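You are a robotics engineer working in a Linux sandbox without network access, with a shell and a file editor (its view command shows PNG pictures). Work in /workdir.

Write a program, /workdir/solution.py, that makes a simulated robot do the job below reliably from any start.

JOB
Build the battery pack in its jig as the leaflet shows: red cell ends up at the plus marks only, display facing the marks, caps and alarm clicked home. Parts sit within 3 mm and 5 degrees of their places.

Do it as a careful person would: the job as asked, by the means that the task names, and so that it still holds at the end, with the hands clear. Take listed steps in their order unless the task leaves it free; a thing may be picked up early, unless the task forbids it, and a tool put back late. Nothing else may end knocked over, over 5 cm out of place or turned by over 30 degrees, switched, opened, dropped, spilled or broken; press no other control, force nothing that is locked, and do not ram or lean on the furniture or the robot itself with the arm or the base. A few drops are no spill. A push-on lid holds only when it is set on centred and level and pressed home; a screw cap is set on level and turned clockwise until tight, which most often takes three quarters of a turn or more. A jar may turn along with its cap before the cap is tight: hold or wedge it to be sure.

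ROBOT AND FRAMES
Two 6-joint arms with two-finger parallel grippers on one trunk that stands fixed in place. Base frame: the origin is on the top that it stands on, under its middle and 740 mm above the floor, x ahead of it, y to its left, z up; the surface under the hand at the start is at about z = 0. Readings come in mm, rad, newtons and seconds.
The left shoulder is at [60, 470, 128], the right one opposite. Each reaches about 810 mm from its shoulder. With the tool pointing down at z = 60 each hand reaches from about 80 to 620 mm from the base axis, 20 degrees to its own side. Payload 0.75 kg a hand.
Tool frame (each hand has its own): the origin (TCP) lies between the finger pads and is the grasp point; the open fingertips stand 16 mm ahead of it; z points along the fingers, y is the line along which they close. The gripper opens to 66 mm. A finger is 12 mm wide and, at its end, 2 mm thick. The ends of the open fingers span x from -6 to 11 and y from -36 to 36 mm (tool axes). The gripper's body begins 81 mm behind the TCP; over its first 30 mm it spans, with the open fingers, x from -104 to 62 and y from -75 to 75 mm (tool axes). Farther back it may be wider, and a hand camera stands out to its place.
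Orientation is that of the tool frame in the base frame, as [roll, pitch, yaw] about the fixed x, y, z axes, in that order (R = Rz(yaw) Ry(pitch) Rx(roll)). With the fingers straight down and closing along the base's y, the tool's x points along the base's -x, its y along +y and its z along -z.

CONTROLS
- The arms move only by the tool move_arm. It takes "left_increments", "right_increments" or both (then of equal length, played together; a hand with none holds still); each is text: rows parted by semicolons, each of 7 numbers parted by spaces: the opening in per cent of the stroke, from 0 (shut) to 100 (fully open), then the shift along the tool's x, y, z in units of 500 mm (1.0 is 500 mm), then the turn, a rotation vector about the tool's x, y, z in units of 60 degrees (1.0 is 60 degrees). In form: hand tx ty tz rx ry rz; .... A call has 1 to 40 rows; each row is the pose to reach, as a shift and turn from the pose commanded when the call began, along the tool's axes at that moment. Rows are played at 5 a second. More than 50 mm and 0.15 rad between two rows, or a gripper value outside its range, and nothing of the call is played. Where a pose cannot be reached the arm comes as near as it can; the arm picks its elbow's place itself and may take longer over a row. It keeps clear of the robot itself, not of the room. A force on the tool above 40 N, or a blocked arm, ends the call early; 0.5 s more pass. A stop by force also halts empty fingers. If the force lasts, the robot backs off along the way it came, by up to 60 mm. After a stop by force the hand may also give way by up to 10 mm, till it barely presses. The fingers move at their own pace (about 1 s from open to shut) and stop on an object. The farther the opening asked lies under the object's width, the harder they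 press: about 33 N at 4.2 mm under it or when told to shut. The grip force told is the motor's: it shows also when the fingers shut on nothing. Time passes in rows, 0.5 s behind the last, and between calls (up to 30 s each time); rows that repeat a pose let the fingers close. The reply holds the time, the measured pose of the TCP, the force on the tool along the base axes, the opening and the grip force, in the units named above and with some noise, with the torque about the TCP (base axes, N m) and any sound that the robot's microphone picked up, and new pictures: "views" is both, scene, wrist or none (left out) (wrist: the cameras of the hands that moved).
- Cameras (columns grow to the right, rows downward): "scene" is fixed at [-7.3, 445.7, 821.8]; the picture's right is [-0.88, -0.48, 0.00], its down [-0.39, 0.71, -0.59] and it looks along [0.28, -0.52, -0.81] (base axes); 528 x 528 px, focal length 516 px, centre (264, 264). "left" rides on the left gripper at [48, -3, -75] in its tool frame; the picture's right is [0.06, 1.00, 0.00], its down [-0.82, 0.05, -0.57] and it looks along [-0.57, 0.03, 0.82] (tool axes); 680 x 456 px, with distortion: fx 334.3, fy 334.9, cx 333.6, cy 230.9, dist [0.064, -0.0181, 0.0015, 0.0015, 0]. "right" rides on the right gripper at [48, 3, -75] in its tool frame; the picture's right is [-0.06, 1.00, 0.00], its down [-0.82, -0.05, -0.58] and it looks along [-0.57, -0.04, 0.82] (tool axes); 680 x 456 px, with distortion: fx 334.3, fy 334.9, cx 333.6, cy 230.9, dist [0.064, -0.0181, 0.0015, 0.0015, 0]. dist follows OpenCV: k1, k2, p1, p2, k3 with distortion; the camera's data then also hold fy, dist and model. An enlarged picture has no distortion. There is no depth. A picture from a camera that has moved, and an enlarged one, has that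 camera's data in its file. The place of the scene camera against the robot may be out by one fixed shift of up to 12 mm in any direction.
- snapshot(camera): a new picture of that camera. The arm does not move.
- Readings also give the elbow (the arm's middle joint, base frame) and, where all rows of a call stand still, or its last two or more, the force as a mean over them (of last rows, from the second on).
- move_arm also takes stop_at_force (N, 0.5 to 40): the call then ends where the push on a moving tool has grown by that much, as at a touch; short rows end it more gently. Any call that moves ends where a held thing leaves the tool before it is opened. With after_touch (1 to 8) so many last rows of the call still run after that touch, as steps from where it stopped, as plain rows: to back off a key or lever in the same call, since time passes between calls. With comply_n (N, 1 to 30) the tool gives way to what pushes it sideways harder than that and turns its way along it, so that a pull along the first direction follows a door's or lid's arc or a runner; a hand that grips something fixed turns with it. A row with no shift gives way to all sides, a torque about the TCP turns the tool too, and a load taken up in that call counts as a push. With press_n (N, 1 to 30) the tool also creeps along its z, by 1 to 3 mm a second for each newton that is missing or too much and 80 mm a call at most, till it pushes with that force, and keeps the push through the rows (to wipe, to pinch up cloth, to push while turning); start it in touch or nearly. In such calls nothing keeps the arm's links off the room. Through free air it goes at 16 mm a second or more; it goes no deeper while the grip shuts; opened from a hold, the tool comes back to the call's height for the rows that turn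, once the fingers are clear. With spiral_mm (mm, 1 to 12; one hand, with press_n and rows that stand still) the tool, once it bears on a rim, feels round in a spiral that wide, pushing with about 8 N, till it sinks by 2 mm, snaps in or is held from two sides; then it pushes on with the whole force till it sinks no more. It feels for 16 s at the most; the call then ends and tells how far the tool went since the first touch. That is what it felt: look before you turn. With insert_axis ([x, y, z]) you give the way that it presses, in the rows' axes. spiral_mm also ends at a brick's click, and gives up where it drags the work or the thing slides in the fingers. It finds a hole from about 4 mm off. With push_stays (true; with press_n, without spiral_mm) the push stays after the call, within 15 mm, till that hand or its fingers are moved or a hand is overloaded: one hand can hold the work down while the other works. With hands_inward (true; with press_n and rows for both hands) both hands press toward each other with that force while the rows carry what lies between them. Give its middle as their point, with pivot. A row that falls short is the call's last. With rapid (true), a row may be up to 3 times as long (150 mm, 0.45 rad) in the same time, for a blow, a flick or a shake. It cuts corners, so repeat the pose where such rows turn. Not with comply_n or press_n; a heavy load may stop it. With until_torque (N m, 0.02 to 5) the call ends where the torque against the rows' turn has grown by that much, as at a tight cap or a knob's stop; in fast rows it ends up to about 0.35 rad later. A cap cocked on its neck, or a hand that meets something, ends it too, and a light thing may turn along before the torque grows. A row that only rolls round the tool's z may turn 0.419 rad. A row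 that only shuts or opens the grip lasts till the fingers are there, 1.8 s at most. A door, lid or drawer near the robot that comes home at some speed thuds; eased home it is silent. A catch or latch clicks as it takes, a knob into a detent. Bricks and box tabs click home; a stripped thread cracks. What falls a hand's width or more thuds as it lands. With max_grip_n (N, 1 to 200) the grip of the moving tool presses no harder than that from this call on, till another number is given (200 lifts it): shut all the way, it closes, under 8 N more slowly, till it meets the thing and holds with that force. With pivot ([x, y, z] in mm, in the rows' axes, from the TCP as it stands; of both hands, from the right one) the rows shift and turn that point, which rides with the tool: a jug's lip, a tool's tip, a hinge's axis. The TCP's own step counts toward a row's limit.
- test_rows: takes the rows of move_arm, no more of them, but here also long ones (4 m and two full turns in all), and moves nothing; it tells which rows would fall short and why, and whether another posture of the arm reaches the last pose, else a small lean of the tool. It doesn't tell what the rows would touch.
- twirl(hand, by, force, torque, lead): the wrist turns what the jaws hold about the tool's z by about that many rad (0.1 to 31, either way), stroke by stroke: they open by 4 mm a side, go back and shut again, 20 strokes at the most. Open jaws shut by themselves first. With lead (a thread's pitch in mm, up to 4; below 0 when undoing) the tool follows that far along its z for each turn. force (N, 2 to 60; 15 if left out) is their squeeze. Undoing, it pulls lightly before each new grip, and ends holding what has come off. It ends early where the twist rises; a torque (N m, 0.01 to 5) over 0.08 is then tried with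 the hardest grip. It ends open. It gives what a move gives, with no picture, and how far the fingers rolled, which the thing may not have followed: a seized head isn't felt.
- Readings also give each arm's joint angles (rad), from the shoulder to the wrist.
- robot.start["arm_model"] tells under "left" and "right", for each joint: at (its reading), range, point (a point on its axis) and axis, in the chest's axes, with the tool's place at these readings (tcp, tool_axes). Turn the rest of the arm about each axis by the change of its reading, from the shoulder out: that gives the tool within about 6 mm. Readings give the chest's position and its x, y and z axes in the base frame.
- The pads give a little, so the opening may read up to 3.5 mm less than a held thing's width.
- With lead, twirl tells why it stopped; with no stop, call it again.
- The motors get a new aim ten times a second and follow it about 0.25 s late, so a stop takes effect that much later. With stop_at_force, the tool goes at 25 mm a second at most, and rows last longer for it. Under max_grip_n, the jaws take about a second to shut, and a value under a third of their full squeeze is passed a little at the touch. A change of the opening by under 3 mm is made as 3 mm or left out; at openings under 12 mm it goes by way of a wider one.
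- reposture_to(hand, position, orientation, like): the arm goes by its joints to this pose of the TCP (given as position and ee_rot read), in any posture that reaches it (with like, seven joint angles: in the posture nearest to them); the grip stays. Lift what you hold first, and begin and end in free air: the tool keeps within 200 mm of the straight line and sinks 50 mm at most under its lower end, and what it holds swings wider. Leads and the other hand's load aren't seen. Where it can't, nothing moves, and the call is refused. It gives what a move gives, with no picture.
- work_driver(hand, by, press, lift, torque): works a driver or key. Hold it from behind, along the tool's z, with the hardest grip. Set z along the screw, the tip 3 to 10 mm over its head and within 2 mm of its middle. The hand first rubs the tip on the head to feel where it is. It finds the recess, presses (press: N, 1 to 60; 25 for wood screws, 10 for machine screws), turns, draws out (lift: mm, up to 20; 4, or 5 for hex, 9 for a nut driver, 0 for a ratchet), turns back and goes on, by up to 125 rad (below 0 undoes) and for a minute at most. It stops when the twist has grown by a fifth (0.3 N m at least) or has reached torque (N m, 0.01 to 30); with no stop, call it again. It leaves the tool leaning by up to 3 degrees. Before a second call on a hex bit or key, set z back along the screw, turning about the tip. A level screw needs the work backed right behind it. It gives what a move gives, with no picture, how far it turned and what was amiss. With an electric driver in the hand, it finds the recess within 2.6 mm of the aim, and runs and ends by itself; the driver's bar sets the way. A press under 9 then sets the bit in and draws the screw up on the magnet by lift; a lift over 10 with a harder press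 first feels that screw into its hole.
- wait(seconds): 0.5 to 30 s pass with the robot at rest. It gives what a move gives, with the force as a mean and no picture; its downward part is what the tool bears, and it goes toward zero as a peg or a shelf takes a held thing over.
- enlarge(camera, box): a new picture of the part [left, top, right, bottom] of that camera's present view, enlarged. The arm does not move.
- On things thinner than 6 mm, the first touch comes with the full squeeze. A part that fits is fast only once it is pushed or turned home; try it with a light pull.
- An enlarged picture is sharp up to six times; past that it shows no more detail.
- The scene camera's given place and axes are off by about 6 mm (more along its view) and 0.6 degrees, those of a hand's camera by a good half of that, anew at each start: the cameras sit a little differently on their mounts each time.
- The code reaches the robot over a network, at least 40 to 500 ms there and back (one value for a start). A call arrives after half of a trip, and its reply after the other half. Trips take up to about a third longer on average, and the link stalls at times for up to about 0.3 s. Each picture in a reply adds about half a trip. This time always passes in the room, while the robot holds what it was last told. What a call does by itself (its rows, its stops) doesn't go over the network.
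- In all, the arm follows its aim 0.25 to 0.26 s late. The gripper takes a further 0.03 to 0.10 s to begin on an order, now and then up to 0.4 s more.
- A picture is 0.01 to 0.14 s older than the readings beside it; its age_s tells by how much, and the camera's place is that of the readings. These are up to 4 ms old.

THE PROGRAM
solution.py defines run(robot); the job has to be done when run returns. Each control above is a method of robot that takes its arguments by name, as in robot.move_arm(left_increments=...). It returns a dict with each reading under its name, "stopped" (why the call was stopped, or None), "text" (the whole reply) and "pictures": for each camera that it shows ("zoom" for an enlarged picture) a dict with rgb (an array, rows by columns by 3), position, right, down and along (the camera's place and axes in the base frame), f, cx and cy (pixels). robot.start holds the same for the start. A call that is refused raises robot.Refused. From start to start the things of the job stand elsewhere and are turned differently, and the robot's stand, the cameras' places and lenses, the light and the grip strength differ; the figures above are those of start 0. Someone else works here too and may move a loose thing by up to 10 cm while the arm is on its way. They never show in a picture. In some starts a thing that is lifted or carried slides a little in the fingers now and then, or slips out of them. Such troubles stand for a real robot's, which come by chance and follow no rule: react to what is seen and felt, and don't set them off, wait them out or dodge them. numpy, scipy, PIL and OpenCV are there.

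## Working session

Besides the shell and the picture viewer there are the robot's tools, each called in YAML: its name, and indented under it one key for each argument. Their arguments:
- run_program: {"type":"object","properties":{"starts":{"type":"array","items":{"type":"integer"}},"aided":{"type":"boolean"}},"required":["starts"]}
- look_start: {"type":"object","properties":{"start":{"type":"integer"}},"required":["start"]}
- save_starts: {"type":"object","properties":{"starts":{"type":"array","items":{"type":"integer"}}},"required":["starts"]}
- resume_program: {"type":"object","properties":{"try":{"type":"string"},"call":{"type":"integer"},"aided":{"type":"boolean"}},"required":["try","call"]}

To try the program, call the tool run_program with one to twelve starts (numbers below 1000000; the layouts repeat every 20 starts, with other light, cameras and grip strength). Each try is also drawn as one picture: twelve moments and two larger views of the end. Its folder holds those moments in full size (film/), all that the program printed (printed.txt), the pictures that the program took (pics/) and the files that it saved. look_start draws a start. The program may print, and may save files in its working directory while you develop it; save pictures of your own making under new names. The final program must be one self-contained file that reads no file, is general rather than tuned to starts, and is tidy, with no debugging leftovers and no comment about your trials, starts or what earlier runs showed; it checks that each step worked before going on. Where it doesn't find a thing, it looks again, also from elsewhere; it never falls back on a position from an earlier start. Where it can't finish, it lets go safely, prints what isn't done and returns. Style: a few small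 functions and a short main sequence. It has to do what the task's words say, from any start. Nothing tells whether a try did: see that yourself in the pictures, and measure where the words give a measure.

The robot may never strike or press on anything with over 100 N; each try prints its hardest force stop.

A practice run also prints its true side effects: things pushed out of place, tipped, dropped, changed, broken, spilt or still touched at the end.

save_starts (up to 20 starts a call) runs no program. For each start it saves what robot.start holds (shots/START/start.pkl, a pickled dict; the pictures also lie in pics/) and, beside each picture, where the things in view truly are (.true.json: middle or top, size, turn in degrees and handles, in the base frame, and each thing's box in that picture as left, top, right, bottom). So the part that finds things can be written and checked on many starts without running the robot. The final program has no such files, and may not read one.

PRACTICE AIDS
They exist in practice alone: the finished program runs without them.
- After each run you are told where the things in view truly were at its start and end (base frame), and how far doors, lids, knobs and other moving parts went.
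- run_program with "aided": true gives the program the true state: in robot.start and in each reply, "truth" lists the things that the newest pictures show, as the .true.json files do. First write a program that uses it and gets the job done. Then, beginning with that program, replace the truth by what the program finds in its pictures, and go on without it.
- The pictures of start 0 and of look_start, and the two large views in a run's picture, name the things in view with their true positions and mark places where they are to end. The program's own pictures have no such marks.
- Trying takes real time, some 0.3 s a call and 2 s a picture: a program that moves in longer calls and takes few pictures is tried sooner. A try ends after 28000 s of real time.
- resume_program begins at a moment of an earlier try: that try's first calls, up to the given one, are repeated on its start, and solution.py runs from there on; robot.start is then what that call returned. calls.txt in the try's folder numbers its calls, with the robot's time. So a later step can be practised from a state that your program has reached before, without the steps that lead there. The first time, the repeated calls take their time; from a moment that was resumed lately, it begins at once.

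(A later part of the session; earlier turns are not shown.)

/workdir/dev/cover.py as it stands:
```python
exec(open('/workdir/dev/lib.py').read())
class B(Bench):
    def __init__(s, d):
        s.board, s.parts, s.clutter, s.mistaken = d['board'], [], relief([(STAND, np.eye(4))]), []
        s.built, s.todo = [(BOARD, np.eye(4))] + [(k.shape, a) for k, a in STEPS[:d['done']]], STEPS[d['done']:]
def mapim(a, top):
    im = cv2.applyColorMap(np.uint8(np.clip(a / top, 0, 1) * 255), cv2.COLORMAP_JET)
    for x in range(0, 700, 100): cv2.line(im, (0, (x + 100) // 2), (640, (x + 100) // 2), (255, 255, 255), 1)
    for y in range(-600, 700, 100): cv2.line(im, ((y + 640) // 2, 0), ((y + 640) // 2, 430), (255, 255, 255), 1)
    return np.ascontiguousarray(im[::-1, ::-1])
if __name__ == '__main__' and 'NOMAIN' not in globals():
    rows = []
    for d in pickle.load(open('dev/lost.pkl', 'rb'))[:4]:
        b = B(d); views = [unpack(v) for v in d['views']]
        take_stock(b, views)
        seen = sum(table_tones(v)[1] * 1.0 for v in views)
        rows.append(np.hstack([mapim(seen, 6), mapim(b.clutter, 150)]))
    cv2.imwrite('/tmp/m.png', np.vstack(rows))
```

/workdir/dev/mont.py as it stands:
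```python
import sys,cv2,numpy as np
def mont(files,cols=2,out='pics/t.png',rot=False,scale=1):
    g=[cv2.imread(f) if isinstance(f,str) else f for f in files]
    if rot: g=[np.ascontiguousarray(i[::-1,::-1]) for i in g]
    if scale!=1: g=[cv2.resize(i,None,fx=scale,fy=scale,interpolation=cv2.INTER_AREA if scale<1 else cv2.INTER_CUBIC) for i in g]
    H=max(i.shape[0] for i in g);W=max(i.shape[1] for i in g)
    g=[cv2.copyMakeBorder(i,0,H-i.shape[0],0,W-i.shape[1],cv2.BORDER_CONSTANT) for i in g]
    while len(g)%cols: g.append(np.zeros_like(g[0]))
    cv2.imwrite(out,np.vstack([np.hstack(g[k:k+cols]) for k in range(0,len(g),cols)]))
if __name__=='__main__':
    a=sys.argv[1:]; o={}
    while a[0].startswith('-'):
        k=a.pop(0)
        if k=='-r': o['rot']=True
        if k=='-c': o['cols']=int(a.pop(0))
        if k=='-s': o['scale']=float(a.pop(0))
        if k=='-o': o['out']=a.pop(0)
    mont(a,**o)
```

```bash
cd /workdir && cat src/h_see.py src/i_recognise.py
```

```text
# ---------------------------------------------------------------- finding the board

# Where the left hand looks, from the board's middle, and how it is turned and leant. The right one mirrors it.
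VIEWPOINTS = np.array([(-10, 90, 0, 0), (-50, 60, -70, -15), (-110, 90, -160, 0), (-160, 240, -90, 0),
                       (-150, 130, -20, 10), (-230, 240, 0, 0), (-50, 190, 70, 0), (-20, 150, 135, 0)])


def table_tones(view, z=0.0):
    """The picture laid onto the map, and where on the map it shows anything."""
    pixels = view.project(GRID + z * Z)
    return tones(sample(view.soft, pixels)), view.shows(pixels)


def find_board(view):
    """The board's pose in a picture, and the share of its edges that was found."""
    tone, shown = table_tones(view, BOARD_TOP)
    green = shown & (tone[..., 0] < -0.14) & (tone[..., 1] < -0.02)
    evidence = np.float32(green - 0.5 * (shown & (tone[..., 0] > 0.05) & (tone[..., 1] < -0.12)))[::2, ::2]
    window = np.stack(np.mgrid[-80:81, -80:81, 0:1], -1)[:, :, 0] * 4.0
    found = []
    for yaw in range(0, 180, 3):
        inside = (np.abs(apply(turn(Z, -yaw), window)) <= BOARD.half[0] + Z).all(2)
        cover = cv2.filter2D(evidence, -1, np.float32(inside), borderType=cv2.BORDER_CONSTANT)
        found.append((cover.max(), yaw, GRID[::2, ::2].reshape(-1, 3)[cover.argmax()]))
    _, yaw, middle = max(found, key=lambda f: f[0])
    fits = []
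    for flip in (0, 180):
        at = pose(middle) @ turn(Z, yaw + flip) @ pose(-BOARD.mid[0] * X)
        for sigma in ([15, 15, 6, 0.5, 0.5, 3], [4, 4, 4, 0.4, 0.4, 1]):
            at, share, _ = fit(BOARD, at, [view], sigma)
        fits.append((pose(at[:3, 3] * (1, 1, 0)) @ turn(Z, bearing(at[:3, 0])), share))
    return max(fits, key=lambda f: f[1])


def sight_board(bench, arm):
    """Takes a picture, and learns from the board and the pack in it where the arm truly is."""
    arm.local = np.eye(4)
    view, doubt = arm.look(), arm.doubt()
    best = None, 0.0, None
    for wide in (1.5, 3, 12):
        at = fit(bench.built, bench.board, [view], wide * doubt, bench.loose(), view.pose, edges=group_edges)[0]
        found = fit(bench.built, at, [view], 6 * UNMODELLED, bench.loose(), view.pose, edges=group_edges)
        best = found if found[1] > best[1] + 0.03 else best
        if best[1] > 0.45:
            break
    at, share, info = best
    DEBUG('  sight', arm.side, 'share %.2f' % share, unstep(inv(view.pose) @ bench.board @ inv(at) @ view.pose) if share else '', np.sqrt(np.diag(inv(info + inv(UNMODELLED)))) if share else '')
    if share > 0.33:
        direct = bench.board @ inv(at) @ view.pose  # DEBUG
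        arm.learn(bench.board @ inv(at) @ view.pose, info)
        DEBUG('  kept off', apply(direct @ inv(arm.mount) - arm.tool, 40 * Z))
        view.pose = arm.tool @ arm.mount
    return view


def survey(bench, vary):
    """Pictures of the whole bench from both hands. With vary, they are taken from somewhat other places."""
    views = []
    for arm in bench.arms:
        side, taken, arm.opening = np.sign(arm.foot[1, 3]), [], OPEN
        for x, y, yaw, lean in VIEWPOINTS + vary * RNG.uniform(-25, 25, VIEWPOINTS.shape) * (1, 1, 1, 0):
            point = apply(bench.board, BOARD.mid[0]) + (x, side * y, 0)
            travel(bench, arm, vantage(bench, arm, point, 330, turn(Z, side * yaw) @ turn(Y, 180 + lean))[0])
            taken.append((sight_board(bench, arm), arm.q))
        arm.local = np.eye(4)
        for view, q in taken:
            view.pose = arm.model(q) @ arm.mount
            views.append(view)
    return views


def find_clutter(bench, views):
    """Heights to keep off: the robot's stand, and wherever the views show something wide that is not known."""
    known = widen(np.uint8(relief(bench.bodies()) > 0), 10)
    bare, seen = 0, 0
    for view in views:
        tone, shown = table_tones(view)
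        wood = shown & (widen(known, 90) > known) & (norm(tone[..., :2] - TONES[HUE["wood"], :2], axis=2) < 0.15)
        if wood.sum() > 500:
            red, blue, bright = np.moveaxis(tone - np.median(tone[wood], axis=0), 2, 0)
            off = np.abs(red - blue) + 0.5 * np.abs(red + blue) + 0.4 * np.maximum(-bright - 0.05, 0)
            bare, seen = bare + (shown & (off < 0.1)), seen + shown
    other = cv2.medianBlur(np.uint8((bare < 0.3 * seen) > known), 7)
    other = cv2.morphologyEx(other, cv2.MORPH_OPEN, widen(np.pad(np.uint8([[1]]), 11), 22))
    depth = 2 * cv2.distanceTransform(widen(other, 4), cv2.DIST_L2, 3)
    return np.maximum(np.minimum(12 * depth, np.clip(1.6 * depth, 90, 150)), relief([(STAND, np.eye(4))]))


# ---------------------------------------------------------------- recognising the parts

def likelihoods(rgb):
    """How likely these colours are under each paint: plain, in glare, or black in the table's or the mat's light."""
    tone, like = tones(rgb)[..., None, :], 0
    shaded = [(0.15 * (COLOURS.max(1) < 60), COLOURS * light) for light in ((0.6, 0.48, 0.35), (0.38, 0.5, 0.42))]
    for share, colours in [(1, COLOURS), (0.5, 1.15 * COLOURS + 40)] + shaded:
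        typical = tones(np.minimum(colours, 255))
        strength, out, off = norm(typical[:, :2], axis=1), unit(typical[:, :2] + 1e-4), tone - typical
        across = out[:, ::-1] * (1, -1)
        miss = np.stack([(off[..., :2] * out).sum(-1), (off[..., :2] * across).sum(-1), off[..., 2]], -1)
        spread = np.c_[0.04 + 0.2 * strength, 0.04 + 0.07 * strength, 0.17 + 0 * strength]
        spread[[HUE["wood"], HUE["mat"]], :2] = 0.055, 0.04
        like = like + share * np.float32((1 + ((miss / spread) ** 2).sum(-1) / 6) ** -4 / spread.prod(1))
    return like


class Evidence:
    """For every second pixel of a view, how much it speaks for each paint rather than for the bare bench."""

    def __init__(self, bench, view, *sought):
        self.view, rgb = view, view.soft[::2, ::2]
        self.pixels = np.dstack(np.meshgrid(*map(np.arange, rgb.shape[1::-1]))) * 2
        ground = view.on_level(self.pixels, BOARD_TOP)
        inside = (BOARD.half[0] - np.abs(apply(inv(bench.board), ground) - BOARD.mid[0]))[..., :2].min(2)
        weight = view.open[::2, ::2] * (inside > -230) * np.where(bench.clutter[spot(ground)] > 0, 0.2, 1)
        paint = trace(bench.bodies(), view.eye, view.rays(self.pixels[weight == 1][::13]))[1]
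        gain = ((rgb[weight == 1][::13] + 1) / COLOURS[paint])[np.isin(paint, (HUE["mat"], HUE["wood"]))]
        like = likelihoods(rgb / (np.median(gain, axis=0) if len(gain) > 40 else 1))
        bare = (like[..., HUE["wood"]] * (inside < 6) + like[..., HUE["mat"]] * (inside > -6))[..., None]
        self.votes = np.float32(weight[..., None] * (like - bare - 3) / (like + bare + 12))
        for shape, at in bench.bodies(*sought):
            self.explain(shape, at)

    def explain(self, shape, at):
        """Lets a known body account for the pixels that it covers."""
        for lo, hi, paint in zip(shape.lo, shape.hi, shape.paint):
            corners = apply(at, lattice(*zip(lo, hi)))
            if paint != HUE["mat"] and apply(inv(self.view.pose), corners)[:, 2].min() > 20:
                outline = cv2.convexHull(np.int32(np.rint(self.view.project(corners) / 2)))
                covered = widen(cv2.fillConvexPoly(np.zeros(self.votes.shape[:2], np.uint8), outline, 1), 2) > 0
                alike = norm(TONES[:, :2] - TONES[paint, :2], axis=1) < 0.25
                votes = self.votes[covered]
                self.votes[covered] = np.maximum(votes, 0) * ~alike * (votes[:, paint, None] < 0.2)


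def support(kind, poses, evidence, count=400):
    """The evidence for a part at each of these poses, and how much of it could have been seen."""
    points, normals, paints = (column[:count] for column in kind.skin)
    points, normals = apply(poses, points), normals @ poses[:, :3, :3].swapaxes(1, 2)
    total, seen = 0, 0
    for one in evidence:
        to_eye = one.view.eye - points[:, 0]
        facing = np.maximum(normals @ (350 * to_eye / (to_eye ** 2).sum(1, keepdims=True))[..., None], 0)[..., 0]
        index = np.clip(one.view.project(points) / 2 + 0.5, 0, one.pixels[-1, -1] / 2).astype(int)
        votes = one.votes[index[..., 1], index[..., 0], paints]
        total, seen = total + (facing * votes).mean(1), seen + (facing * np.abs(votes)).mean(1)
    return total, seen


def draw_poses(kind, evidence, floor, likely, count):
    """Resting poses that put some point of the part on some pixel of its main paint."""
    points, _, paints = kind.skin
    main = np.bincount(paints).argmax()
    poses = turn(Z, RNG.uniform(0, 360, count)) @ RNG.choice(kind.rests, count)
    point = apply(poses, RNG.choice(points[paints == main], count)[:, None])[:, 0]
    for one, k in zip(evidence, np.array_split(np.arange(count), len(evidence))):
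        weight = cv2.erode(np.maximum(one.votes[..., main], 0), np.ones((2, 2))) ** 4
        weight = (weight * likely[spot(one.view.on_level(one.pixels, 20))]).ravel() + 1e-9
        pixels = RNG.choice(one.pixels.reshape(-1, 2), len(k), p=weight / weight.sum())
        level = floor[spot(one.view.on_level(pixels, point[k, 2:]))][:, None] + RNG.exponential(3, (len(k), 1))
        poses[k, :3, 3] += one.view.on_level(pixels, point[k, 2:] + level) - point[k]
    return poses


def improve(kind, poses, evidence, floor, likely, keeps=(40, 40, 30, 30, 20, 20, 12, 12, 8, 8, 6, 6, 4, 4)):
    """Jiggles the most promising poses towards more evidence and a likely way to lie. Gives the best."""
    size = kind.shape.bounds[1] - kind.shape.bounds[0]
    sigma = np.r_[2 + size / 8, 200 / np.maximum(size[[1, 2, 1]], size[[2, 0, 0]]) + 3]
    score = support(kind, poses, evidence, 60)[0] * likely[spot(poses[:, :3, 3])]
    for keep, scale in zip(keeps, np.geomspace(1, 0.15, len(keeps))):
        jiggle = RNG.normal(size=(keep, 30, 6)) * sigma * scale * (RNG.random((keep, 30, 6)) < 0.5)
        jiggle[:, 0] = 0
        tries = poses[np.argsort(-score)[:keep], None] @ pose(kind.middle) @ step(jiggle) @ pose(-kind.middle)
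        tilt = angle(tries[..., None, 2, :3], kind.rests[:, 2, :3]).min(-1)
        points = apply(tries, kind.skin[0][:80])
        gap = (points[..., 2] - floor[spot(points)]).min(-1)
        scores = support(kind, tries.reshape(-1, 4, 4), evidence, int(60 / scale))[0].reshape(keep, -1)
        scores *= np.where(scores > 0, likely[spot(points.mean(-2))] / (1 + (tilt / 80) ** 2 + (gap / 20) ** 2), 1)
        poses, score = tries[np.arange(keep), scores.argmax(1)], scores.max(1)
    return poses[score.argmax()]


def recognise(bench, kind, evidence, near=None):
    """The best supported pose of one more part of this kind, anywhere or near a point; or None."""
    floor = cv2.erode(relief(bench.fixed()), np.ones((3, 3)))
    possible = np.where(cv2.erode(bench.clutter, np.ones((19, 19))) > 25, 0.2, 1.0)
    likely = possible * np.where(bench.clutter > 0, 0.6, 1.0)
    for part in bench.mistaken:
        likely = likely / (1 + (part.kind is kind) * around(part.middle, 40))
    if near is not None:
        likely = possible * around(near, 50)
    for _ in range(4):
        at = improve(kind, draw_poses(kind, evidence, floor, likely, 5000), evidence, floor, likely)
        total, seen = np.ravel(support(kind, at[None], evidence))
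        DEBUG(kind.name, apply(at, kind.middle), 'total %.2f quality %.2f' % (total, total / (seen + 0.05)))
        for one in evidence:
            one.explain(kind.shape, at)
        if total * possible[spot(apply(at, kind.middle))] > 0.3 * (seen + 0.05):
            return at


def take_stock(bench, views):
    """Finds the clutter and the parts that are not yet built in, and then the clutter without those parts."""
    DUMP(bench, views)  # DEBUG
    bench.parts = []
    bench.clutter = find_clutter(bench, views)
    evidence = [Evidence(bench, view) for view in views]
    for kind, _ in bench.todo:
        at = recognise(bench, kind, evidence)
        if at is not None:
            bench.parts.append(Part(kind, at))
    bench.clutter = find_clutter(bench, views)


def faces(view, shape, at):
    """For every third pixel of a view: its brightness, and whether it shows this body's outside or its hole."""
    pixels = np.dstack(np.meshgrid(*map(np.arange, view.open.shape[::-1])))[::3, ::3]
    far, paint = shape.cast(apply(inv(at), view.eye), view.rays(pixels.reshape(-1, 2)) @ at[:3, :3])
    body = (far < np.inf).reshape(pixels.shape[:2]) & (view.open[::3, ::3] > 0)
    hole = body & (paint == HUE["dark"]).reshape(body.shape)
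    return tones(cv2.blur(view.soft, (4, 4))[::3, ::3])[..., 2], body & ~hole, hole


def stray_edges(view, shape, at):
    """The share of a body's plain faces on which the picture has edges."""
    bright, plain, _ = faces(view, shape, at)
    plain, size = np.uint8(plain), int(0.4 * view.f / norm(at[:3, 3] - view.eye) + 0.5)
    for pixel in visible_edges(view, shape, at, ())[1]:
        cv2.circle(plain, np.int32(np.rint(pixel / 3)), size, 0, -1)
    slope = cv2.morphologyEx(bright, cv2.MORPH_GRADIENT, np.ones((2, 2)))
    return (slope[cv2.erode(plain, np.ones((3, 3))) > 0] > 0.06).sum() / (plain.sum() + 50)


def hollowness(view, shape, at):
    """From -1 to 1, how uneven the picture is where a body has its hole; 0 where that is out of sight."""
    bright, _, hole = faces(view, shape, at)
    if hole.sum() < 40:
        return 0.0
    plane = np.c_[np.argwhere(hole), np.ones(hole.sum())]
    rest = bright[hole] - plane @ np.linalg.lstsq(plane, bright[hole], rcond=None)[0]
    return np.clip(np.log2(rest.std() / 0.04 + 0.01), -1, 1)


def best_way_up(bench, part, views):
    """Tries all the ways a part could lie near its pose on close views. Gives the best, and its merit."""
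    kind, others, evidence = part.kind, bench.bodies(part), [Evidence(bench, view, part) for view in views]

    def tried(way, count, strict):
        merit = 0
        for view, colours in zip(views[-count:], evidence[-count:]):
            way, share, _ = fit(kind.shape, way, [view], [3, 3, 3, 5, 5, 8], others, pose(apply(way, kind.middle)))
            merit += share + support(kind, way[None], [colours])[0][0]
            if strict:
                merit += 0.2 * hollowness(view, kind.shape, way) - 2 * stray_edges(view, kind.shape, way)
        return way, merit / count - min(angle(way[2, :3], kind.rests[:, 2, :3]).min() / 200, 0.1)

    flat, ways = part.at[:3, np.abs(part.at[2, :3]).argmin()], [part.at]
    leans, yaws = turn(np.array([0 * X, X, -X, Y, -Y]), 28), turn(Z, bearing(flat) + np.arange(0, 360, 30))
    for lean, yaw, rest in product(leans, yaws, kind.rests):
        way = yaw @ lean @ pose(rot=rest[:3, :3])
        if norm(unstep(inv(way) @ np.array(ways)[:, None] @ kind.twins)[..., 3:], axis=-1).min() > 14:
            ways.append(pose(part.middle) @ way @ pose(-kind.middle))
    ways = [way for way, _ in sorted((tried(way, 1, False) for way in ways), key=lambda t: -t[1])]
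    ranked = sorted((tried(way, len(views), True) for way in [*ways[:5], *ways[0] @ kind.flips]), key=lambda t: -t[1])  # DEBUG
    globals()['RANKED'] = ranked  # DEBUG
    return ranked[0]  # DEBUG
    return max((tried(way, len(views), True) for way in [*ways[:5], *ways[0] @ kind.flips]), key=lambda t: t[1])
```

```bash
cd /workdir && cat dev/lib.py | head -50; cat dev/stock2.py; ls runs/029_start421 runs/029_start421/pics | head -80; ls -la runs/028* | head -30
```

```text
import sys, json, pickle, glob, os, time
OFFLINE=True
sys.path.insert(0, '/workdir/dev')
from mont import mont
for f in [g[9:] for g in sorted(glob.glob('/workdir/src/*.py'))]:
    exec(compile(open('/workdir/' + f).read(), f, 'exec'))
exec(open('/workdir/dev/dbg.py').read())
KINDS = (CELL, SPACER, CONTACT, LOCK_CAP, ALARM, SOCKET_CAP)
def loadpic(png):
    d = json.load(open(png[:-4] + '.json')); d['rgb'] = np.ascontiguousarray(cv2.imread(png)[:, :, ::-1]); return d
def overlay(view, bodies, scale=2, crop=None):
    im = cv2.resize(view.rgb[:, :, ::-1], None, fx=scale, fy=scale, interpolation=cv2.INTER_CUBIC)
    for i, (s, at) in enumerate(bodies):
        _, px, n, pa = visible_edges(view, s, at, bodies[:i] + bodies[i + 1:])
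        for p in (px + 0.5) * scale - 0.5:
            cv2.circle(im, tuple(np.int32(np.rint(p * 16))), 16, (255, 0, 255), -1, cv2.LINE_AA, 4)
    if crop: im = im[int(crop[1] * scale):int(crop[3] * scale), int(crop[0] * scale):int(crop[2] * scale)]
    return im
def locate(view, shape, at, sigma, others=(), coarse=True):
    frame = pose(view.eye)
    new, share, info = fit(shape, at, [view], sigma, others, frame, coarse)
    view.pose = at @ inv(new) @ view.pose
    return share, info
from scipy.spatial import cKDTree
def bundle(make, D, free, items, spacing, widths=(4,4,3,3,2.5,2,1.5,1.2), sigd=1.0, span=14):
    D = dict(D); D0 = dict(D)
    for it, width in enumerate(widths):
        S = Shape(make(D), spacing)
        T0 = np.array(make(D), float)[:, :6]
        dT = [(np.array(make({**D, k: D[k] + 0.01}), float)[:, :6] - T0) / 0.01 for k in free]
        K = len(free); A = np.eye(K) / sigd ** 2 * 10.0; b = -np.array([D[k] - D0[k] for k in free]) / sigd ** 2 * 10; sh = []; back = []
        for I in items:
            at = I['at']; R_, J_, W_, E_ = [], [], [], []
            for v in I['views']:
                pt, px, n, pa = visible_edges(v, S, at, I.get('others', ()))
                if len(pt) < 10: continue
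                loc = apply(inv(at), pt)
                corner, rounded, _ = S.edges_from(apply(inv(at), v.eye))
                idx = cKDTree(rounded).query(loc)[1]; loc = corner[idx]
                own = np.where(idx < len(S.edges[3]), S.edges[3][np.minimum(idx, len(S.edges[3]) - 1)], np.abs(S.gaps(loc) + 1e3 * ~S.round).argmin(1))
                c = np.clip((loc - S.lo[own]) / (S.hi[own] - S.lo[own]), 0, 1)
                rows = edge_rows(v, pt, n, at)
                J_.append(np.stack([((d[own, :3] * (1 - c) + d[own, 3:] * c) * rows[:, :3]).sum(1) for d in dT], 1)); R_.append(rows)
                st, w = edge_response(v, px, n, pa, span)
                where, worth = nearest_peaks(st, w, np.zeros(len(px)), width); W_.append(worth); E_.append(where)
            if not R_: continue
            rows, Jd, worth, where = map(np.concatenate, (R_, J_, W_, E_)); sh.append(worth.mean())
            Hc = (rows.T * worth) @ rows + np.diag(1 / np.square(I.get('sigma', [2, 2, 2, 1, 1, 1]), dtype=float)); Hx = (Jd.T * worth) @ rows; g = (rows.T * worth) @ where
            A += (Jd.T * worth) @ Jd - Hx @ np.linalg.solve(Hc, Hx.T)
            b += (Jd.T * worth) @ where - Hx @ np.linalg.solve(Hc, g); back.append((I, Hc, Hx, g))
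"""take_stock on stored surveys, against the truth."""
__name__='x'
exec(open('/workdir/dev/gt.py').read()); NOMAIN=1; exec(open('/workdir/dev/cover.py').read().split('\n',1)[1])
G=pickle.load(open('dev/gt.pkl','rb')); log=[]
def DEBUG(*a): log.append(a)
def job(i):
    log.clear(); t0=time.time()
    f=RUNS[i]; d=load(f); b=B(dict(board=d['board'],done=0)); views=d['survey']; T=[(g[0],g[1]) for g in G[f]]
    take_stock(b,views); out='%2d %.0fs %d parts'%(i,time.time()-t0,len(b.parts)); KK={k.name:k for k in KINDS}
    for name,at in T:
        k=KK[name]; m=apply(at,k.middle); c=[p for p in b.parts if p.kind is k]
        if not c: out+=' MISSING(%s)'%name; continue
        p=min(c,key=lambda p:norm(p.middle-m)); e=norm(p.middle-m); a=angle(p.at[:3,2],at[:3,2]) if not k.clicks else 0
        if k is CONTACT: a=max(a,angle(p.at[:3,1],at[:3,1]))
        if e>5 or a>10: out+=' %s@%s e%.0f a%.0f;'%(name,np.rint(m).astype(int),e,a)
    low=sorted((float(l[2].split()[3]),float(l[2].split()[1]),l[0]) for l in log if len(l)==3)[:2]
    # what is found when one more of each kind is sought than there is
    ev=[Evidence(b,v) for v in views]
    extra=[(k.name,recognise(b,k,ev)) for k in KINDS]
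    return out+'  low '+str(low)+'  ghosts '+str([(n,np.rint(a[:2,3]).astype(int).tolist()) for n,a in extra if a is not None])
import multiprocessing as mp, __main__
job.__module__='__main__'; __main__.job=job
with mp.get_context('fork').Pool(2) as P:
    for r in P.imap(job,[int(a) for a in sys.argv[1:]] or range(len(RUNS))): print(r,flush=True)
runs/029_start421:
calls.txt
film
film.png
pics
printed.txt
solution.py

runs/029_start421/pics:
000_left.json
000_left.png
000_right.json
000_right.png
000_scene.json
000_scene.png
004_scene.json
004_scene.png
006_left.json
006_left.png
009_left.json
009_left.png
015_left.json
015_left.png
017_left.json
017_left.png
020_left.json
020_left.png
023_left.json
023_left.png
026_left.json
026_left.png
032_left.json
032_left.png
040_right.json
040_right.png
045_right.json
045_right.png
049_right.json
049_right.png
053_right.json
053_right.png
057_right.json
057_right.png
059_right.json
059_right.png
062_right.json
062_right.png
069_right.json
069_right.png
runs/028_start401:
total 41092
drwxr-xr-x   4 agent agent    4096 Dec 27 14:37 .
drwxr-xr-x 127 agent agent    4096 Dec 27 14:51 ..
-rw-r--r--   1 agent agent  399303 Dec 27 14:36 calls.pkl
-rw-r--r--   1 agent agent   26154 Jan  1  1970 calls.txt
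-rw-r--r--   1 agent agent   75384 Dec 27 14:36 debug.txt
drwxr-xr-x   2 agent agent    4096 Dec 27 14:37 film
-rw-r--r--   1 agent agent 1186407 Jan  1  1970 film.png
drwxr-xr-x   2 agent agent   12288 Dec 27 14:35 pics
-rw-r--r--   1 agent agent      19 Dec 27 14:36 printed.txt
-rw-r--r--   1 agent agent   86465 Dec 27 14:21 show001.jpg
-rw-r--r--   1 agent agent  541868 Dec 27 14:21 show001.pkl
-rw-r--r--   1 agent agent   83355 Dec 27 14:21 show002.jpg
-rw-r--r--   1 agent agent  545374 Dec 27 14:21 show002.pkl
-rw-r--r--   1 agent agent   82969 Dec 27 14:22 show003.jpg
-rw-r--r--   1 agent agent  533124 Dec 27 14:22 show003.pkl
-rw-r--r--   1 agent agent   86044 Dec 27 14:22 show004.jpg
-rw-r--r--   1 agent agent  528368 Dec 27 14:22 show004.pkl
-rw-r--r--   1 agent agent   91200 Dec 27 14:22 show005.jpg
-rw-r--r--   1 agent agent  571353 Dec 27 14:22 show005.pkl
-rw-r--r--   1 agent agent   85254 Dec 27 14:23 show006.jpg
-rw-r--r--   1 agent agent  542580 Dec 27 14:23 show006.pkl
-rw-r--r--   1 agent agent   99742 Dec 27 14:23 show007.jpg
-rw-r--r--   1 agent agent  571519 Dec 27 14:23 show007.pkl
-rw-r--r--   1 agent agent   88507 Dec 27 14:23 show008.jpg
-rw-r--r--   1 agent agent  566482 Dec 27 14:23 show008.pkl
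-rw-r--r--   1 agent agent   83590 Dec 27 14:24 show009.jpg
-rw-r--r--   1 agent agent  539966 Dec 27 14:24 show009.pkl
-rw-r--r--   1 agent agent   81632 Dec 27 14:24 show010.jpg
```

```bash
cd /workdir && cat src/a_geom.py src/b_shape.py src/c_parts.py
```

```text
"""Builds the battery pack in its jig, in the leaflet's order.

The board and the parts are modelled as boxes and cylinders and fitted to the pictures. Each sighting of
the board also tells an arm where it truly is. A part is measured before the grasp and again in the
fingers, sunk into its seat by feel, and checked by its click or in a picture. After any setback the
hands are freed and the whole bench is searched anew.
"""
from functools import lru_cache
from itertools import product

import cv2
import numpy as np
from numpy.linalg import inv, norm
from scipy.ndimage import gaussian_filter1d, maximum_filter1d
from scipy.spatial.transform import Rotation

X, Y, Z = np.eye(3)
RNG = np.random.default_rng(0)


class Trouble(Exception):
    """A step that did not work out."""


# ---------------------------------------------------------------- poses
# 4 x 4 matrices in mm, angles in degrees. These functions also take stacks of them.

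def pose(shift=(0, 0, 0), rot=np.eye(3)):
    out = np.zeros(np.broadcast_shapes(np.shape(shift)[:-1], rot.shape[:-2]) + (4, 4))
    out[..., :3, :3], out[..., :3, 3], out[..., 3, 3] = rot, shift, 1
    return out


def turn(axis, degrees):
    v = np.radians(degrees)[..., None] * axis
    return pose(rot=Rotation.from_rotvec(v.reshape(-1, 3)).as_matrix().reshape(v.shape + (3,)))


def apply(t, points):
    shift = t[:3, 3] if t.ndim == 2 else t[..., None, :3, 3]
    return np.asarray(points, float) @ t[..., :3, :3].swapaxes(-1, -2) + shift


def step(v):
    """The pose of six numbers: a shift and a rotation vector."""
    return pose(v[..., :3]) @ turn(v[..., 3:], 1.0)


def unstep(t):
    spin = Rotation.from_matrix(t[..., :3, :3].reshape(-1, 3, 3)).as_rotvec(degrees=True)
    return np.concatenate([t[..., :3, 3], spin.reshape(t.shape[:-2] + (3,))], -1)


def lattice(xs, ys, zs):
    return np.array(np.meshgrid(xs, ys, zs)).reshape(3, -1).T


def unit(v):
    return v / np.maximum(norm(v, axis=-1, keepdims=True), 1e-9)


def angle(a, b):
    return np.degrees(np.arccos(np.clip((unit(a) * unit(b)).sum(-1), -1, 1)))


def bearing(direction):
    return np.degrees(np.arctan2(direction[1], direction[0]))


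# ---------------------------------------------------------------- shapes

PAINT = dict(wood=(202, 169, 134), mat=(112, 162, 137), black=(52, 52, 52), dark=(15, 15, 15),
             grey=(122, 122, 122), white=(215, 215, 210), silver=(198, 192, 186), teal=(50, 105, 108),
             red=(205, 68, 62), yellow=(190, 157, 46), pcb=(68, 148, 92), orange=(225, 125, 50),
             amber=(200, 145, 40), blue=(62, 108, 190))
HUE, COLOURS = {name: i for i, name in enumerate(PAINT)}, np.array(list(PAINT.values()))


def tones(rgb):
    """Red against green, blue against green and brightness, all as logarithms."""
    logs = np.log(np.asarray(rgb, np.float32) + 20)
    return logs @ np.float32([[1, 0, 0.15], [-1, -1, 0.15], [0, 1, 0.15]])


TONES = tones(COLOURS)


def box(paint, size, z0, z1, at=(0, 0), bevel=0.0):
    half = np.array(size) / 2
    return [(*(at - half), z0, *(at + half), z1, HUE[paint], 0, bevel)]


def disc(paint, width, z0, z1, at=(0, 0), bevel=0.0):
    return [box(paint, (width, width), z0, z1, at)[0][:7] + (1, bevel)]


def walls(paint, outer, inner, z0, z1, at=(0, 0)):
    (ox, oy), (ix, iy) = outer, inner
    return [solid for s in (-1, 1) for solid in
            box(paint, ((ox - ix) / 2, oy), z0, z1, (at[0] + s * (ox + ix) / 4, at[1]))
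            + box(paint, (ix, (oy - iy) / 2), z0, z1, (at[0], at[1] + s * (oy + iy) / 4))]


class Shape:
    """Upright boxes and cylinders, with sample points along their edges."""

    def __init__(self, solids, spacing=1.5):
        table = np.array(solids, float)
        self.solids = solids  # DEBUG
        self.lo, self.hi = table[:, :3], table[:, 3:6]
        self.paint, self.round, self.bevel = table[:, 6].astype(int), table[:, 7] > 0, table[:, 8]
        self.mid, self.half = (self.lo + self.hi) / 2, (self.hi - self.lo) / 2
        self.bounds = np.array([self.lo.min(0), self.hi.max(0)])
        self.corners = lattice(*self.bounds.T)
        self.spacing = spacing
        point, n1, n2, owner = (np.concatenate(c) for c in zip(*self.outline()))
        e = 0.01
        a, b, across = (self.gaps(point + e * i * n1 + e * j * n2) < 0 for i, j in ((1, -1), (-1, 1), (1, 1)))
        ridge = ~(a | b | across).any(1)
        seam = (a.any(1) ^ b.any(1)) & ~((a | b) & (self.paint == self.paint[owner, None])).any(1)
        real = ridge | seam
        self.edges = point[real], n1[real], n2[real], owner[real]

    def outline(self):
        for i, (mid, half) in enumerate(zip(self.mid, self.half)):
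            def spread(length):
                n = int(np.clip(length / self.spacing, 1, 70))
                return (np.arange(n)[:, None] + 0.5) / n
            if self.round[i]:
                a = spread(max(2 * np.pi * half[0], 10 * self.spacing)) * 2 * np.pi
                out = np.cos(a) * X + np.sin(a) * Y
                lines = [(mid + out * half[0] + s * half[2] * Z, out, s * Z) for s in (-1, 1)]
            else:
                lines = [(mid + half * (a * u + b * v + (2 * spread(2 * half @ w) - 1) * w), a * u, b * v)
                         for u, v, w in ((X, Y, Z), (Y, Z, X), (Z, X, Y)) if half @ w > 0.6
                         for a in (-1, 1) for b in (-1, 1)]
            for p, n1, n2 in lines:
                yield p, n1 + 0 * p, n2 + 0 * p, np.full(len(p), i)

    def gaps(self, points):
        """Distance from each point to each solid; below zero inside."""
        d = np.abs(points[:, None] - self.mid)
        q = d - self.half
        if self.round.any():
            q[:, self.round, 0] = np.hypot(d[:, self.round, 0], d[:, self.round, 1]) - self.half[self.round, 0]
            q[:, self.round, 1] = -1e3
        return np.linalg.norm(np.maximum(q, 0), axis=2) + np.minimum(q.max(2), 0)

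    def skin(self, count):
        """Points spread over the outside, with their normals and paints."""
        points = RNG.uniform(self.bounds[0] - 0.5, self.bounds[1] + 0.5, (150 * count, 3))
        gaps = self.gaps(points)
        near = np.flatnonzero(np.abs(gaps.min(1) - 0.25) < 0.25)[:count]
        points, gaps = points[near], gaps[near]
        normals = unit(np.transpose([self.gaps(points + 0.01 * axis).min(1) - gaps.min(1) for axis in (X, Y, Z)]))
        return points - 0.5 * normals, normals, self.paint[gaps.argmin(1)]

    def cast(self, eye, rays):
        """How far along each ray the shape is met, and the paint there."""
        far, paint = np.full(len(rays), np.inf), np.zeros(len(rays), int)
        per = 1 / np.where(np.abs(rays) < 1e-9, 1e-9, rays)
        a, b = (self.bounds[0] - eye) * per, (self.bounds[1] - eye) * per
        use = np.flatnonzero(np.minimum(a, b).max(1) <= np.maximum(a, b).min(1))
        if len(use):
            enter, leave = [], []
            for k in range(3):
                a, b = np.outer(per[use, k], self.lo[:, k] - eye[k]), np.outer(per[use, k], self.hi[:, k] - eye[k])
                enter.append(np.minimum(a, b))
                leave.append(np.maximum(a, b))
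            if self.round.any():
                flat, to = rays[use, :2], self.mid[self.round, :2] - eye[:2]
                aa, bb = (flat ** 2).sum(1, keepdims=True) + 1e-12, flat @ to.T
                root = bb ** 2 - aa * ((to ** 2).sum(1) - self.half[self.round, 0] ** 2)
                reach = np.sign(root) * np.sqrt(np.abs(root))
                enter[0][:, self.round], leave[0][:, self.round] = (bb - reach) / aa, (bb + reach) / aa
            enter = np.maximum(np.maximum(enter[0], enter[1]), enter[2])
            enter[(enter > np.minimum(np.minimum(leave[0], leave[1]), leave[2])) | (enter < 0)] = np.inf
            far[use], paint[use] = enter.min(1), self.paint[enter.argmin(1)]
        return far, paint

    def edges_from(self, eye):
        """Edge points as sharp corners and as they look rounded, and their directions, with the cylinders' flanks."""
        point, n1, n2, owner = self.edges
        ray, along = unit(point - eye), np.cross(n1, n2)
        facing = np.c_[(ray * n1).sum(1), (ray * n2).sum(1)] < 0
        side = unit(np.cross(along, ray))
        side *= np.sign((side * (n1 + n2)).sum(1, keepdims=True))
        side = np.where(facing.all(1, keepdims=True), unit(n1 + n2), side)
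        points, alongs = [point], [along]
        for i in np.flatnonzero(self.round & (self.half[:, 2] > 1)):
            to = eye - self.mid[i]
            spread = np.arccos(min(1, self.half[i, 0] / np.hypot(to[0], to[1])))
            height = np.arange(self.lo[i, 2] + 1, self.hi[i, 2] - self.bevel[i] - 0.5, self.spacing)[:, None] * Z
            for a in np.arctan2(to[1], to[0]) + np.array([-spread, spread]):
                points.append(self.mid[i] * (1, 1, 0) + self.half[i, 0] * (np.cos(a) * X + np.sin(a) * Y) + height)
                alongs.append(Z + 0 * height)
        rounded = point + self.bevel[owner, None] * (side - n1 - n2)
        return np.concatenate(points), np.concatenate([rounded] + points[1:]), np.concatenate(alongs)


# ---------------------------------------------------------------- the kit
# Every frame has its origin at the middle of the underside, y along the pack towards its
# plus end, and x pointing away from the marks.

BOARD_TOP, PITCH, PIN_Y = 9.2, 25.0, 83.5
ENDS = (1, -1)
UPRIGHT, UPSIDE_DOWN, ON_SIDE, ON_END = 0 * Y, 180 * Y, 90 * Y, 90 * X


def case_solids():
    s = walls("black", (28, 153.4), (22.6, 147.6), BOARD_TOP, 38.7) + box("black", (22.6, 147.6), BOARD_TOP, 13.2)
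    for k in range(6):
        at = (-14.2, (2.5 - k) * PITCH)
        s += box("black", (22.6, 2.4), 13.2, 38.7, (0, at[1] + PITCH / 2)) if k else []
        s += box("white" if k % 2 else "red", (0.4, 10.2), 27.9, 31.1, at)
        s += [] if k % 2 else box("red", (0.4, 3.2), 24.4, 34.6, at)
    for end in ENDS:
        s += box("black", (28, 13.3), BOARD_TOP, 66.5, (0, 83.35 * end), 0.6)
        s += disc("silver", 4.8, 66.5, 94, (0, PIN_Y * end), 2.2)
    return s


def board_solids():
    """The project board with its jig, holders and rails."""
    s = box("mat", (255.7, 545.6), BOARD_TOP - 0.6, BOARD_TOP, (45, 0))
    s += walls("grey", (40.7, 193.1), (29.5, 181.5), BOARD_TOP, 19.7)
    s += walls("grey", (11.5, 27.3), (4.4, 19.7), BOARD_TOP, 16.2, (3.3, -189.9))
    for k in range(6):
        s += walls("grey", (28.7, 28.7), (22.7, 22.7), BOARD_TOP, 22.8, (60 * (k // 3) - 17, 45 * (k % 3) + 142.2))
    for end in ENDS:
        s += box("grey", (104.8, 8), BOARD_TOP, 17.7, (111.1, 50 * end - 112), 0.6)
    return s


def cell_solids():
    return (disc("silver", 16.3, 0, 0.1) + disc("teal", 19.5, 0.1, 1.1) + disc("teal", 21.2, 1.1, 58.2)
            + disc("red", 21.2, 58.2, 69) + disc("red", 19.5, 69, 69.9) + disc("silver", 8.8, 69.9, 70))


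def spacer_solids():
    s = walls("yellow", (28, 153), (22, 147), 2.4, 10.6)
    for k in range(-2, 3):
        s += box("yellow", (22, 3), 2.4, 10.6, (0, k * PITCH))
    for end in ENDS:
        s += box("yellow", (28, 14), 0, 16, (0, PIN_Y * end)) + disc("dark", 5.6, -0.02, 16.02, (0, PIN_Y * end))
    return s


def contact_solids():
    s = box("pcb", (28, 181), 0, 3) + walls("white", (9.4, 24.4), (4, 19), 3, 10, (0, -32))
    s += box("amber", (13.8, 22), 3, 9.8, (0, 40)) + box("amber", (8, 15.6), 9.8, 16.9, (0, 40))
    for k in range(-2, 3):
        s += box("silver", (4.2, 42.2), 3, 3.2, (-10.5 if k % 2 else 10.5, k * PITCH))
    return s + [solid for end in ENDS for solid in disc("dark", 5.8, -0.02, 3.02, (0, PIN_Y * end))]


def lock_cap_solids():
    return disc("orange", 16, 0, 13) + disc("orange", 13, 13, 14.5) + disc("dark", 6, -0.02, 1)


def alarm_solids():
    s = box("black", (12.8, 38), 6, 30, bevel=1.0) + box("silver", (3.6, 18.4), 0, 6)
    s += box("red", (0.5, 30.3), 12.3, 26, (-6.65, 0))
    return s + [solid for end in ENDS for solid in disc("grey", 9, 30, 30.3, (0, 9.1 * end))]


def socket_cap_solids():
    return (box("blue", (13.4, 21), 0, 8.9) + box("blue", (13.2, 20.8), 8.9, 16.8, bevel=0.8)
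            + box("dark", (10.5, 18), -0.02, 1))


class Kind:
    """A kind of part: its shape, the ways it can lie, and the ways it can be pinched.

    folds is in how many turns about z it looks the same. The part meets its seat entry mm above home.
    A pinch is (point, closing axis, width, cost).
    """

    def __init__(self, name, solids, lies, folds, entry, pinches, clicks=False):
        self.name, self.shape, self.pinches, self.entry, self.clicks = name, Shape(solids), pinches, entry, clicks
        self.skin = self.shape.skin(400)
        self.twins = turn(Z, np.arange(folds) * 360 / folds)
        self.middle = self.shape.bounds[1, 2] / 2 * Z
        self.flips = pose(self.middle) @ turn(np.eye(3), 180) @ pose(-self.middle)
        turns = turn(np.array(lies), 1.0) @ pose(-self.middle)
        self.rests = pose(-apply(turns, self.shape.corners)[..., 2].min(1)[:, None] * Z) @ turns


class Part:
    """One loose part. Its place is in the tool's frame while an arm holds it, and else in the base frame."""

    def __init__(self, kind, at):
        self.kind, self.place, self.origin, self.arm = kind, at, at, None

    @property
    def at(self):
        return self.arm.tool @ self.place if self.arm else self.place

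    @at.setter
    def at(self, at):
        self.place = inv(self.arm.tool) @ at if self.arm else at

    @property
    def middle(self):
        return apply(self.at, self.kind.middle)


BOARD = Shape(board_solids() + case_solids(), 2.0)
STAND = Shape(disc("grey", 96, 0, 90) + disc("grey", 64, 90, 450, (-10, 0))
              + box("black", (320, 220), 0, 30, (10, 470)) + box("black", (320, 220), 0, 30, (10, -470)), 20)
CELL = Kind("cell", cell_solids(), [UPRIGHT, UPSIDE_DOWN, ON_SIDE], 24, 25.5,
            [(z * Z, Y, 21, cost) for z, cost in ((12, 0), (22, 0.3), (35, 2), (48, 0.3), (58, 0))])
SPACER = Kind("spacer", spacer_solids(), [UPRIGHT], 2, 27.5,
              [((0, y, 6), X, 28, abs(y) / 12) for y in (0, -25, 25, -50, 50)])
CONTACT = Kind("contact board", contact_solids(), [UPRIGHT], 1, 10.3,
               [(0.5 * Z, X, 28, 0), ((0, 36, 8.5), X, 13.8, 3), ((0, -28, 8.5), X, 9.4, 5)])
LOCK_CAP = Kind("lock cap", lock_cap_solids(), [UPRIGHT, UPSIDE_DOWN, ON_SIDE], 24, 7.3,
                [(7.25 * Z, Y, 16, 0), (7.25 * Z, Z, 14.5, 4)], clicks=True)
ALARM = Kind("alarm", alarm_solids(), [UPRIGHT, UPSIDE_DOWN, ON_SIDE, -ON_SIDE, ON_END, -ON_END], 1, 6,
             [(21 * Z, X, 12.8, 0), (15.1 * Z, Z, 30.2, 6)] + [((x, 0, 19), Y, 38, 1 + abs(x)) for x in (0, -3, 3)],
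             clicks=True)
SOCKET_CAP = Kind("socket cap", socket_cap_solids(), [UPRIGHT, UPSIDE_DOWN, ON_SIDE, ON_END], 2, 7,
                  [(9 * Z, X, 13.4, 0), (8.4 * Z, Z, 16.8, 5)] + [((x, 0, 9), Y, 21, abs(x)) for x in (0, -3, 3)],
                  clicks=True)

# The leaflet's steps: the kind of part, and its seat on the board.
STEPS = [(CELL, pose((0, (k - 2.5) * PITCH, 13.2 if k % 2 else 83.2)) @ turn(Y, 180 * (k + 1))) for k in range(6)]
STEPS += [(SPACER, pose(66.5 * Z)), (CONTACT, pose(83.7 * Z))]
STEPS += [(LOCK_CAP, pose((0, PIN_Y * end, 86.7))) for end in ENDS]
STEPS += [(ALARM, pose((0, -32, 87.7))), (SOCKET_CAP, pose((0, 40, 93.5)))]
```

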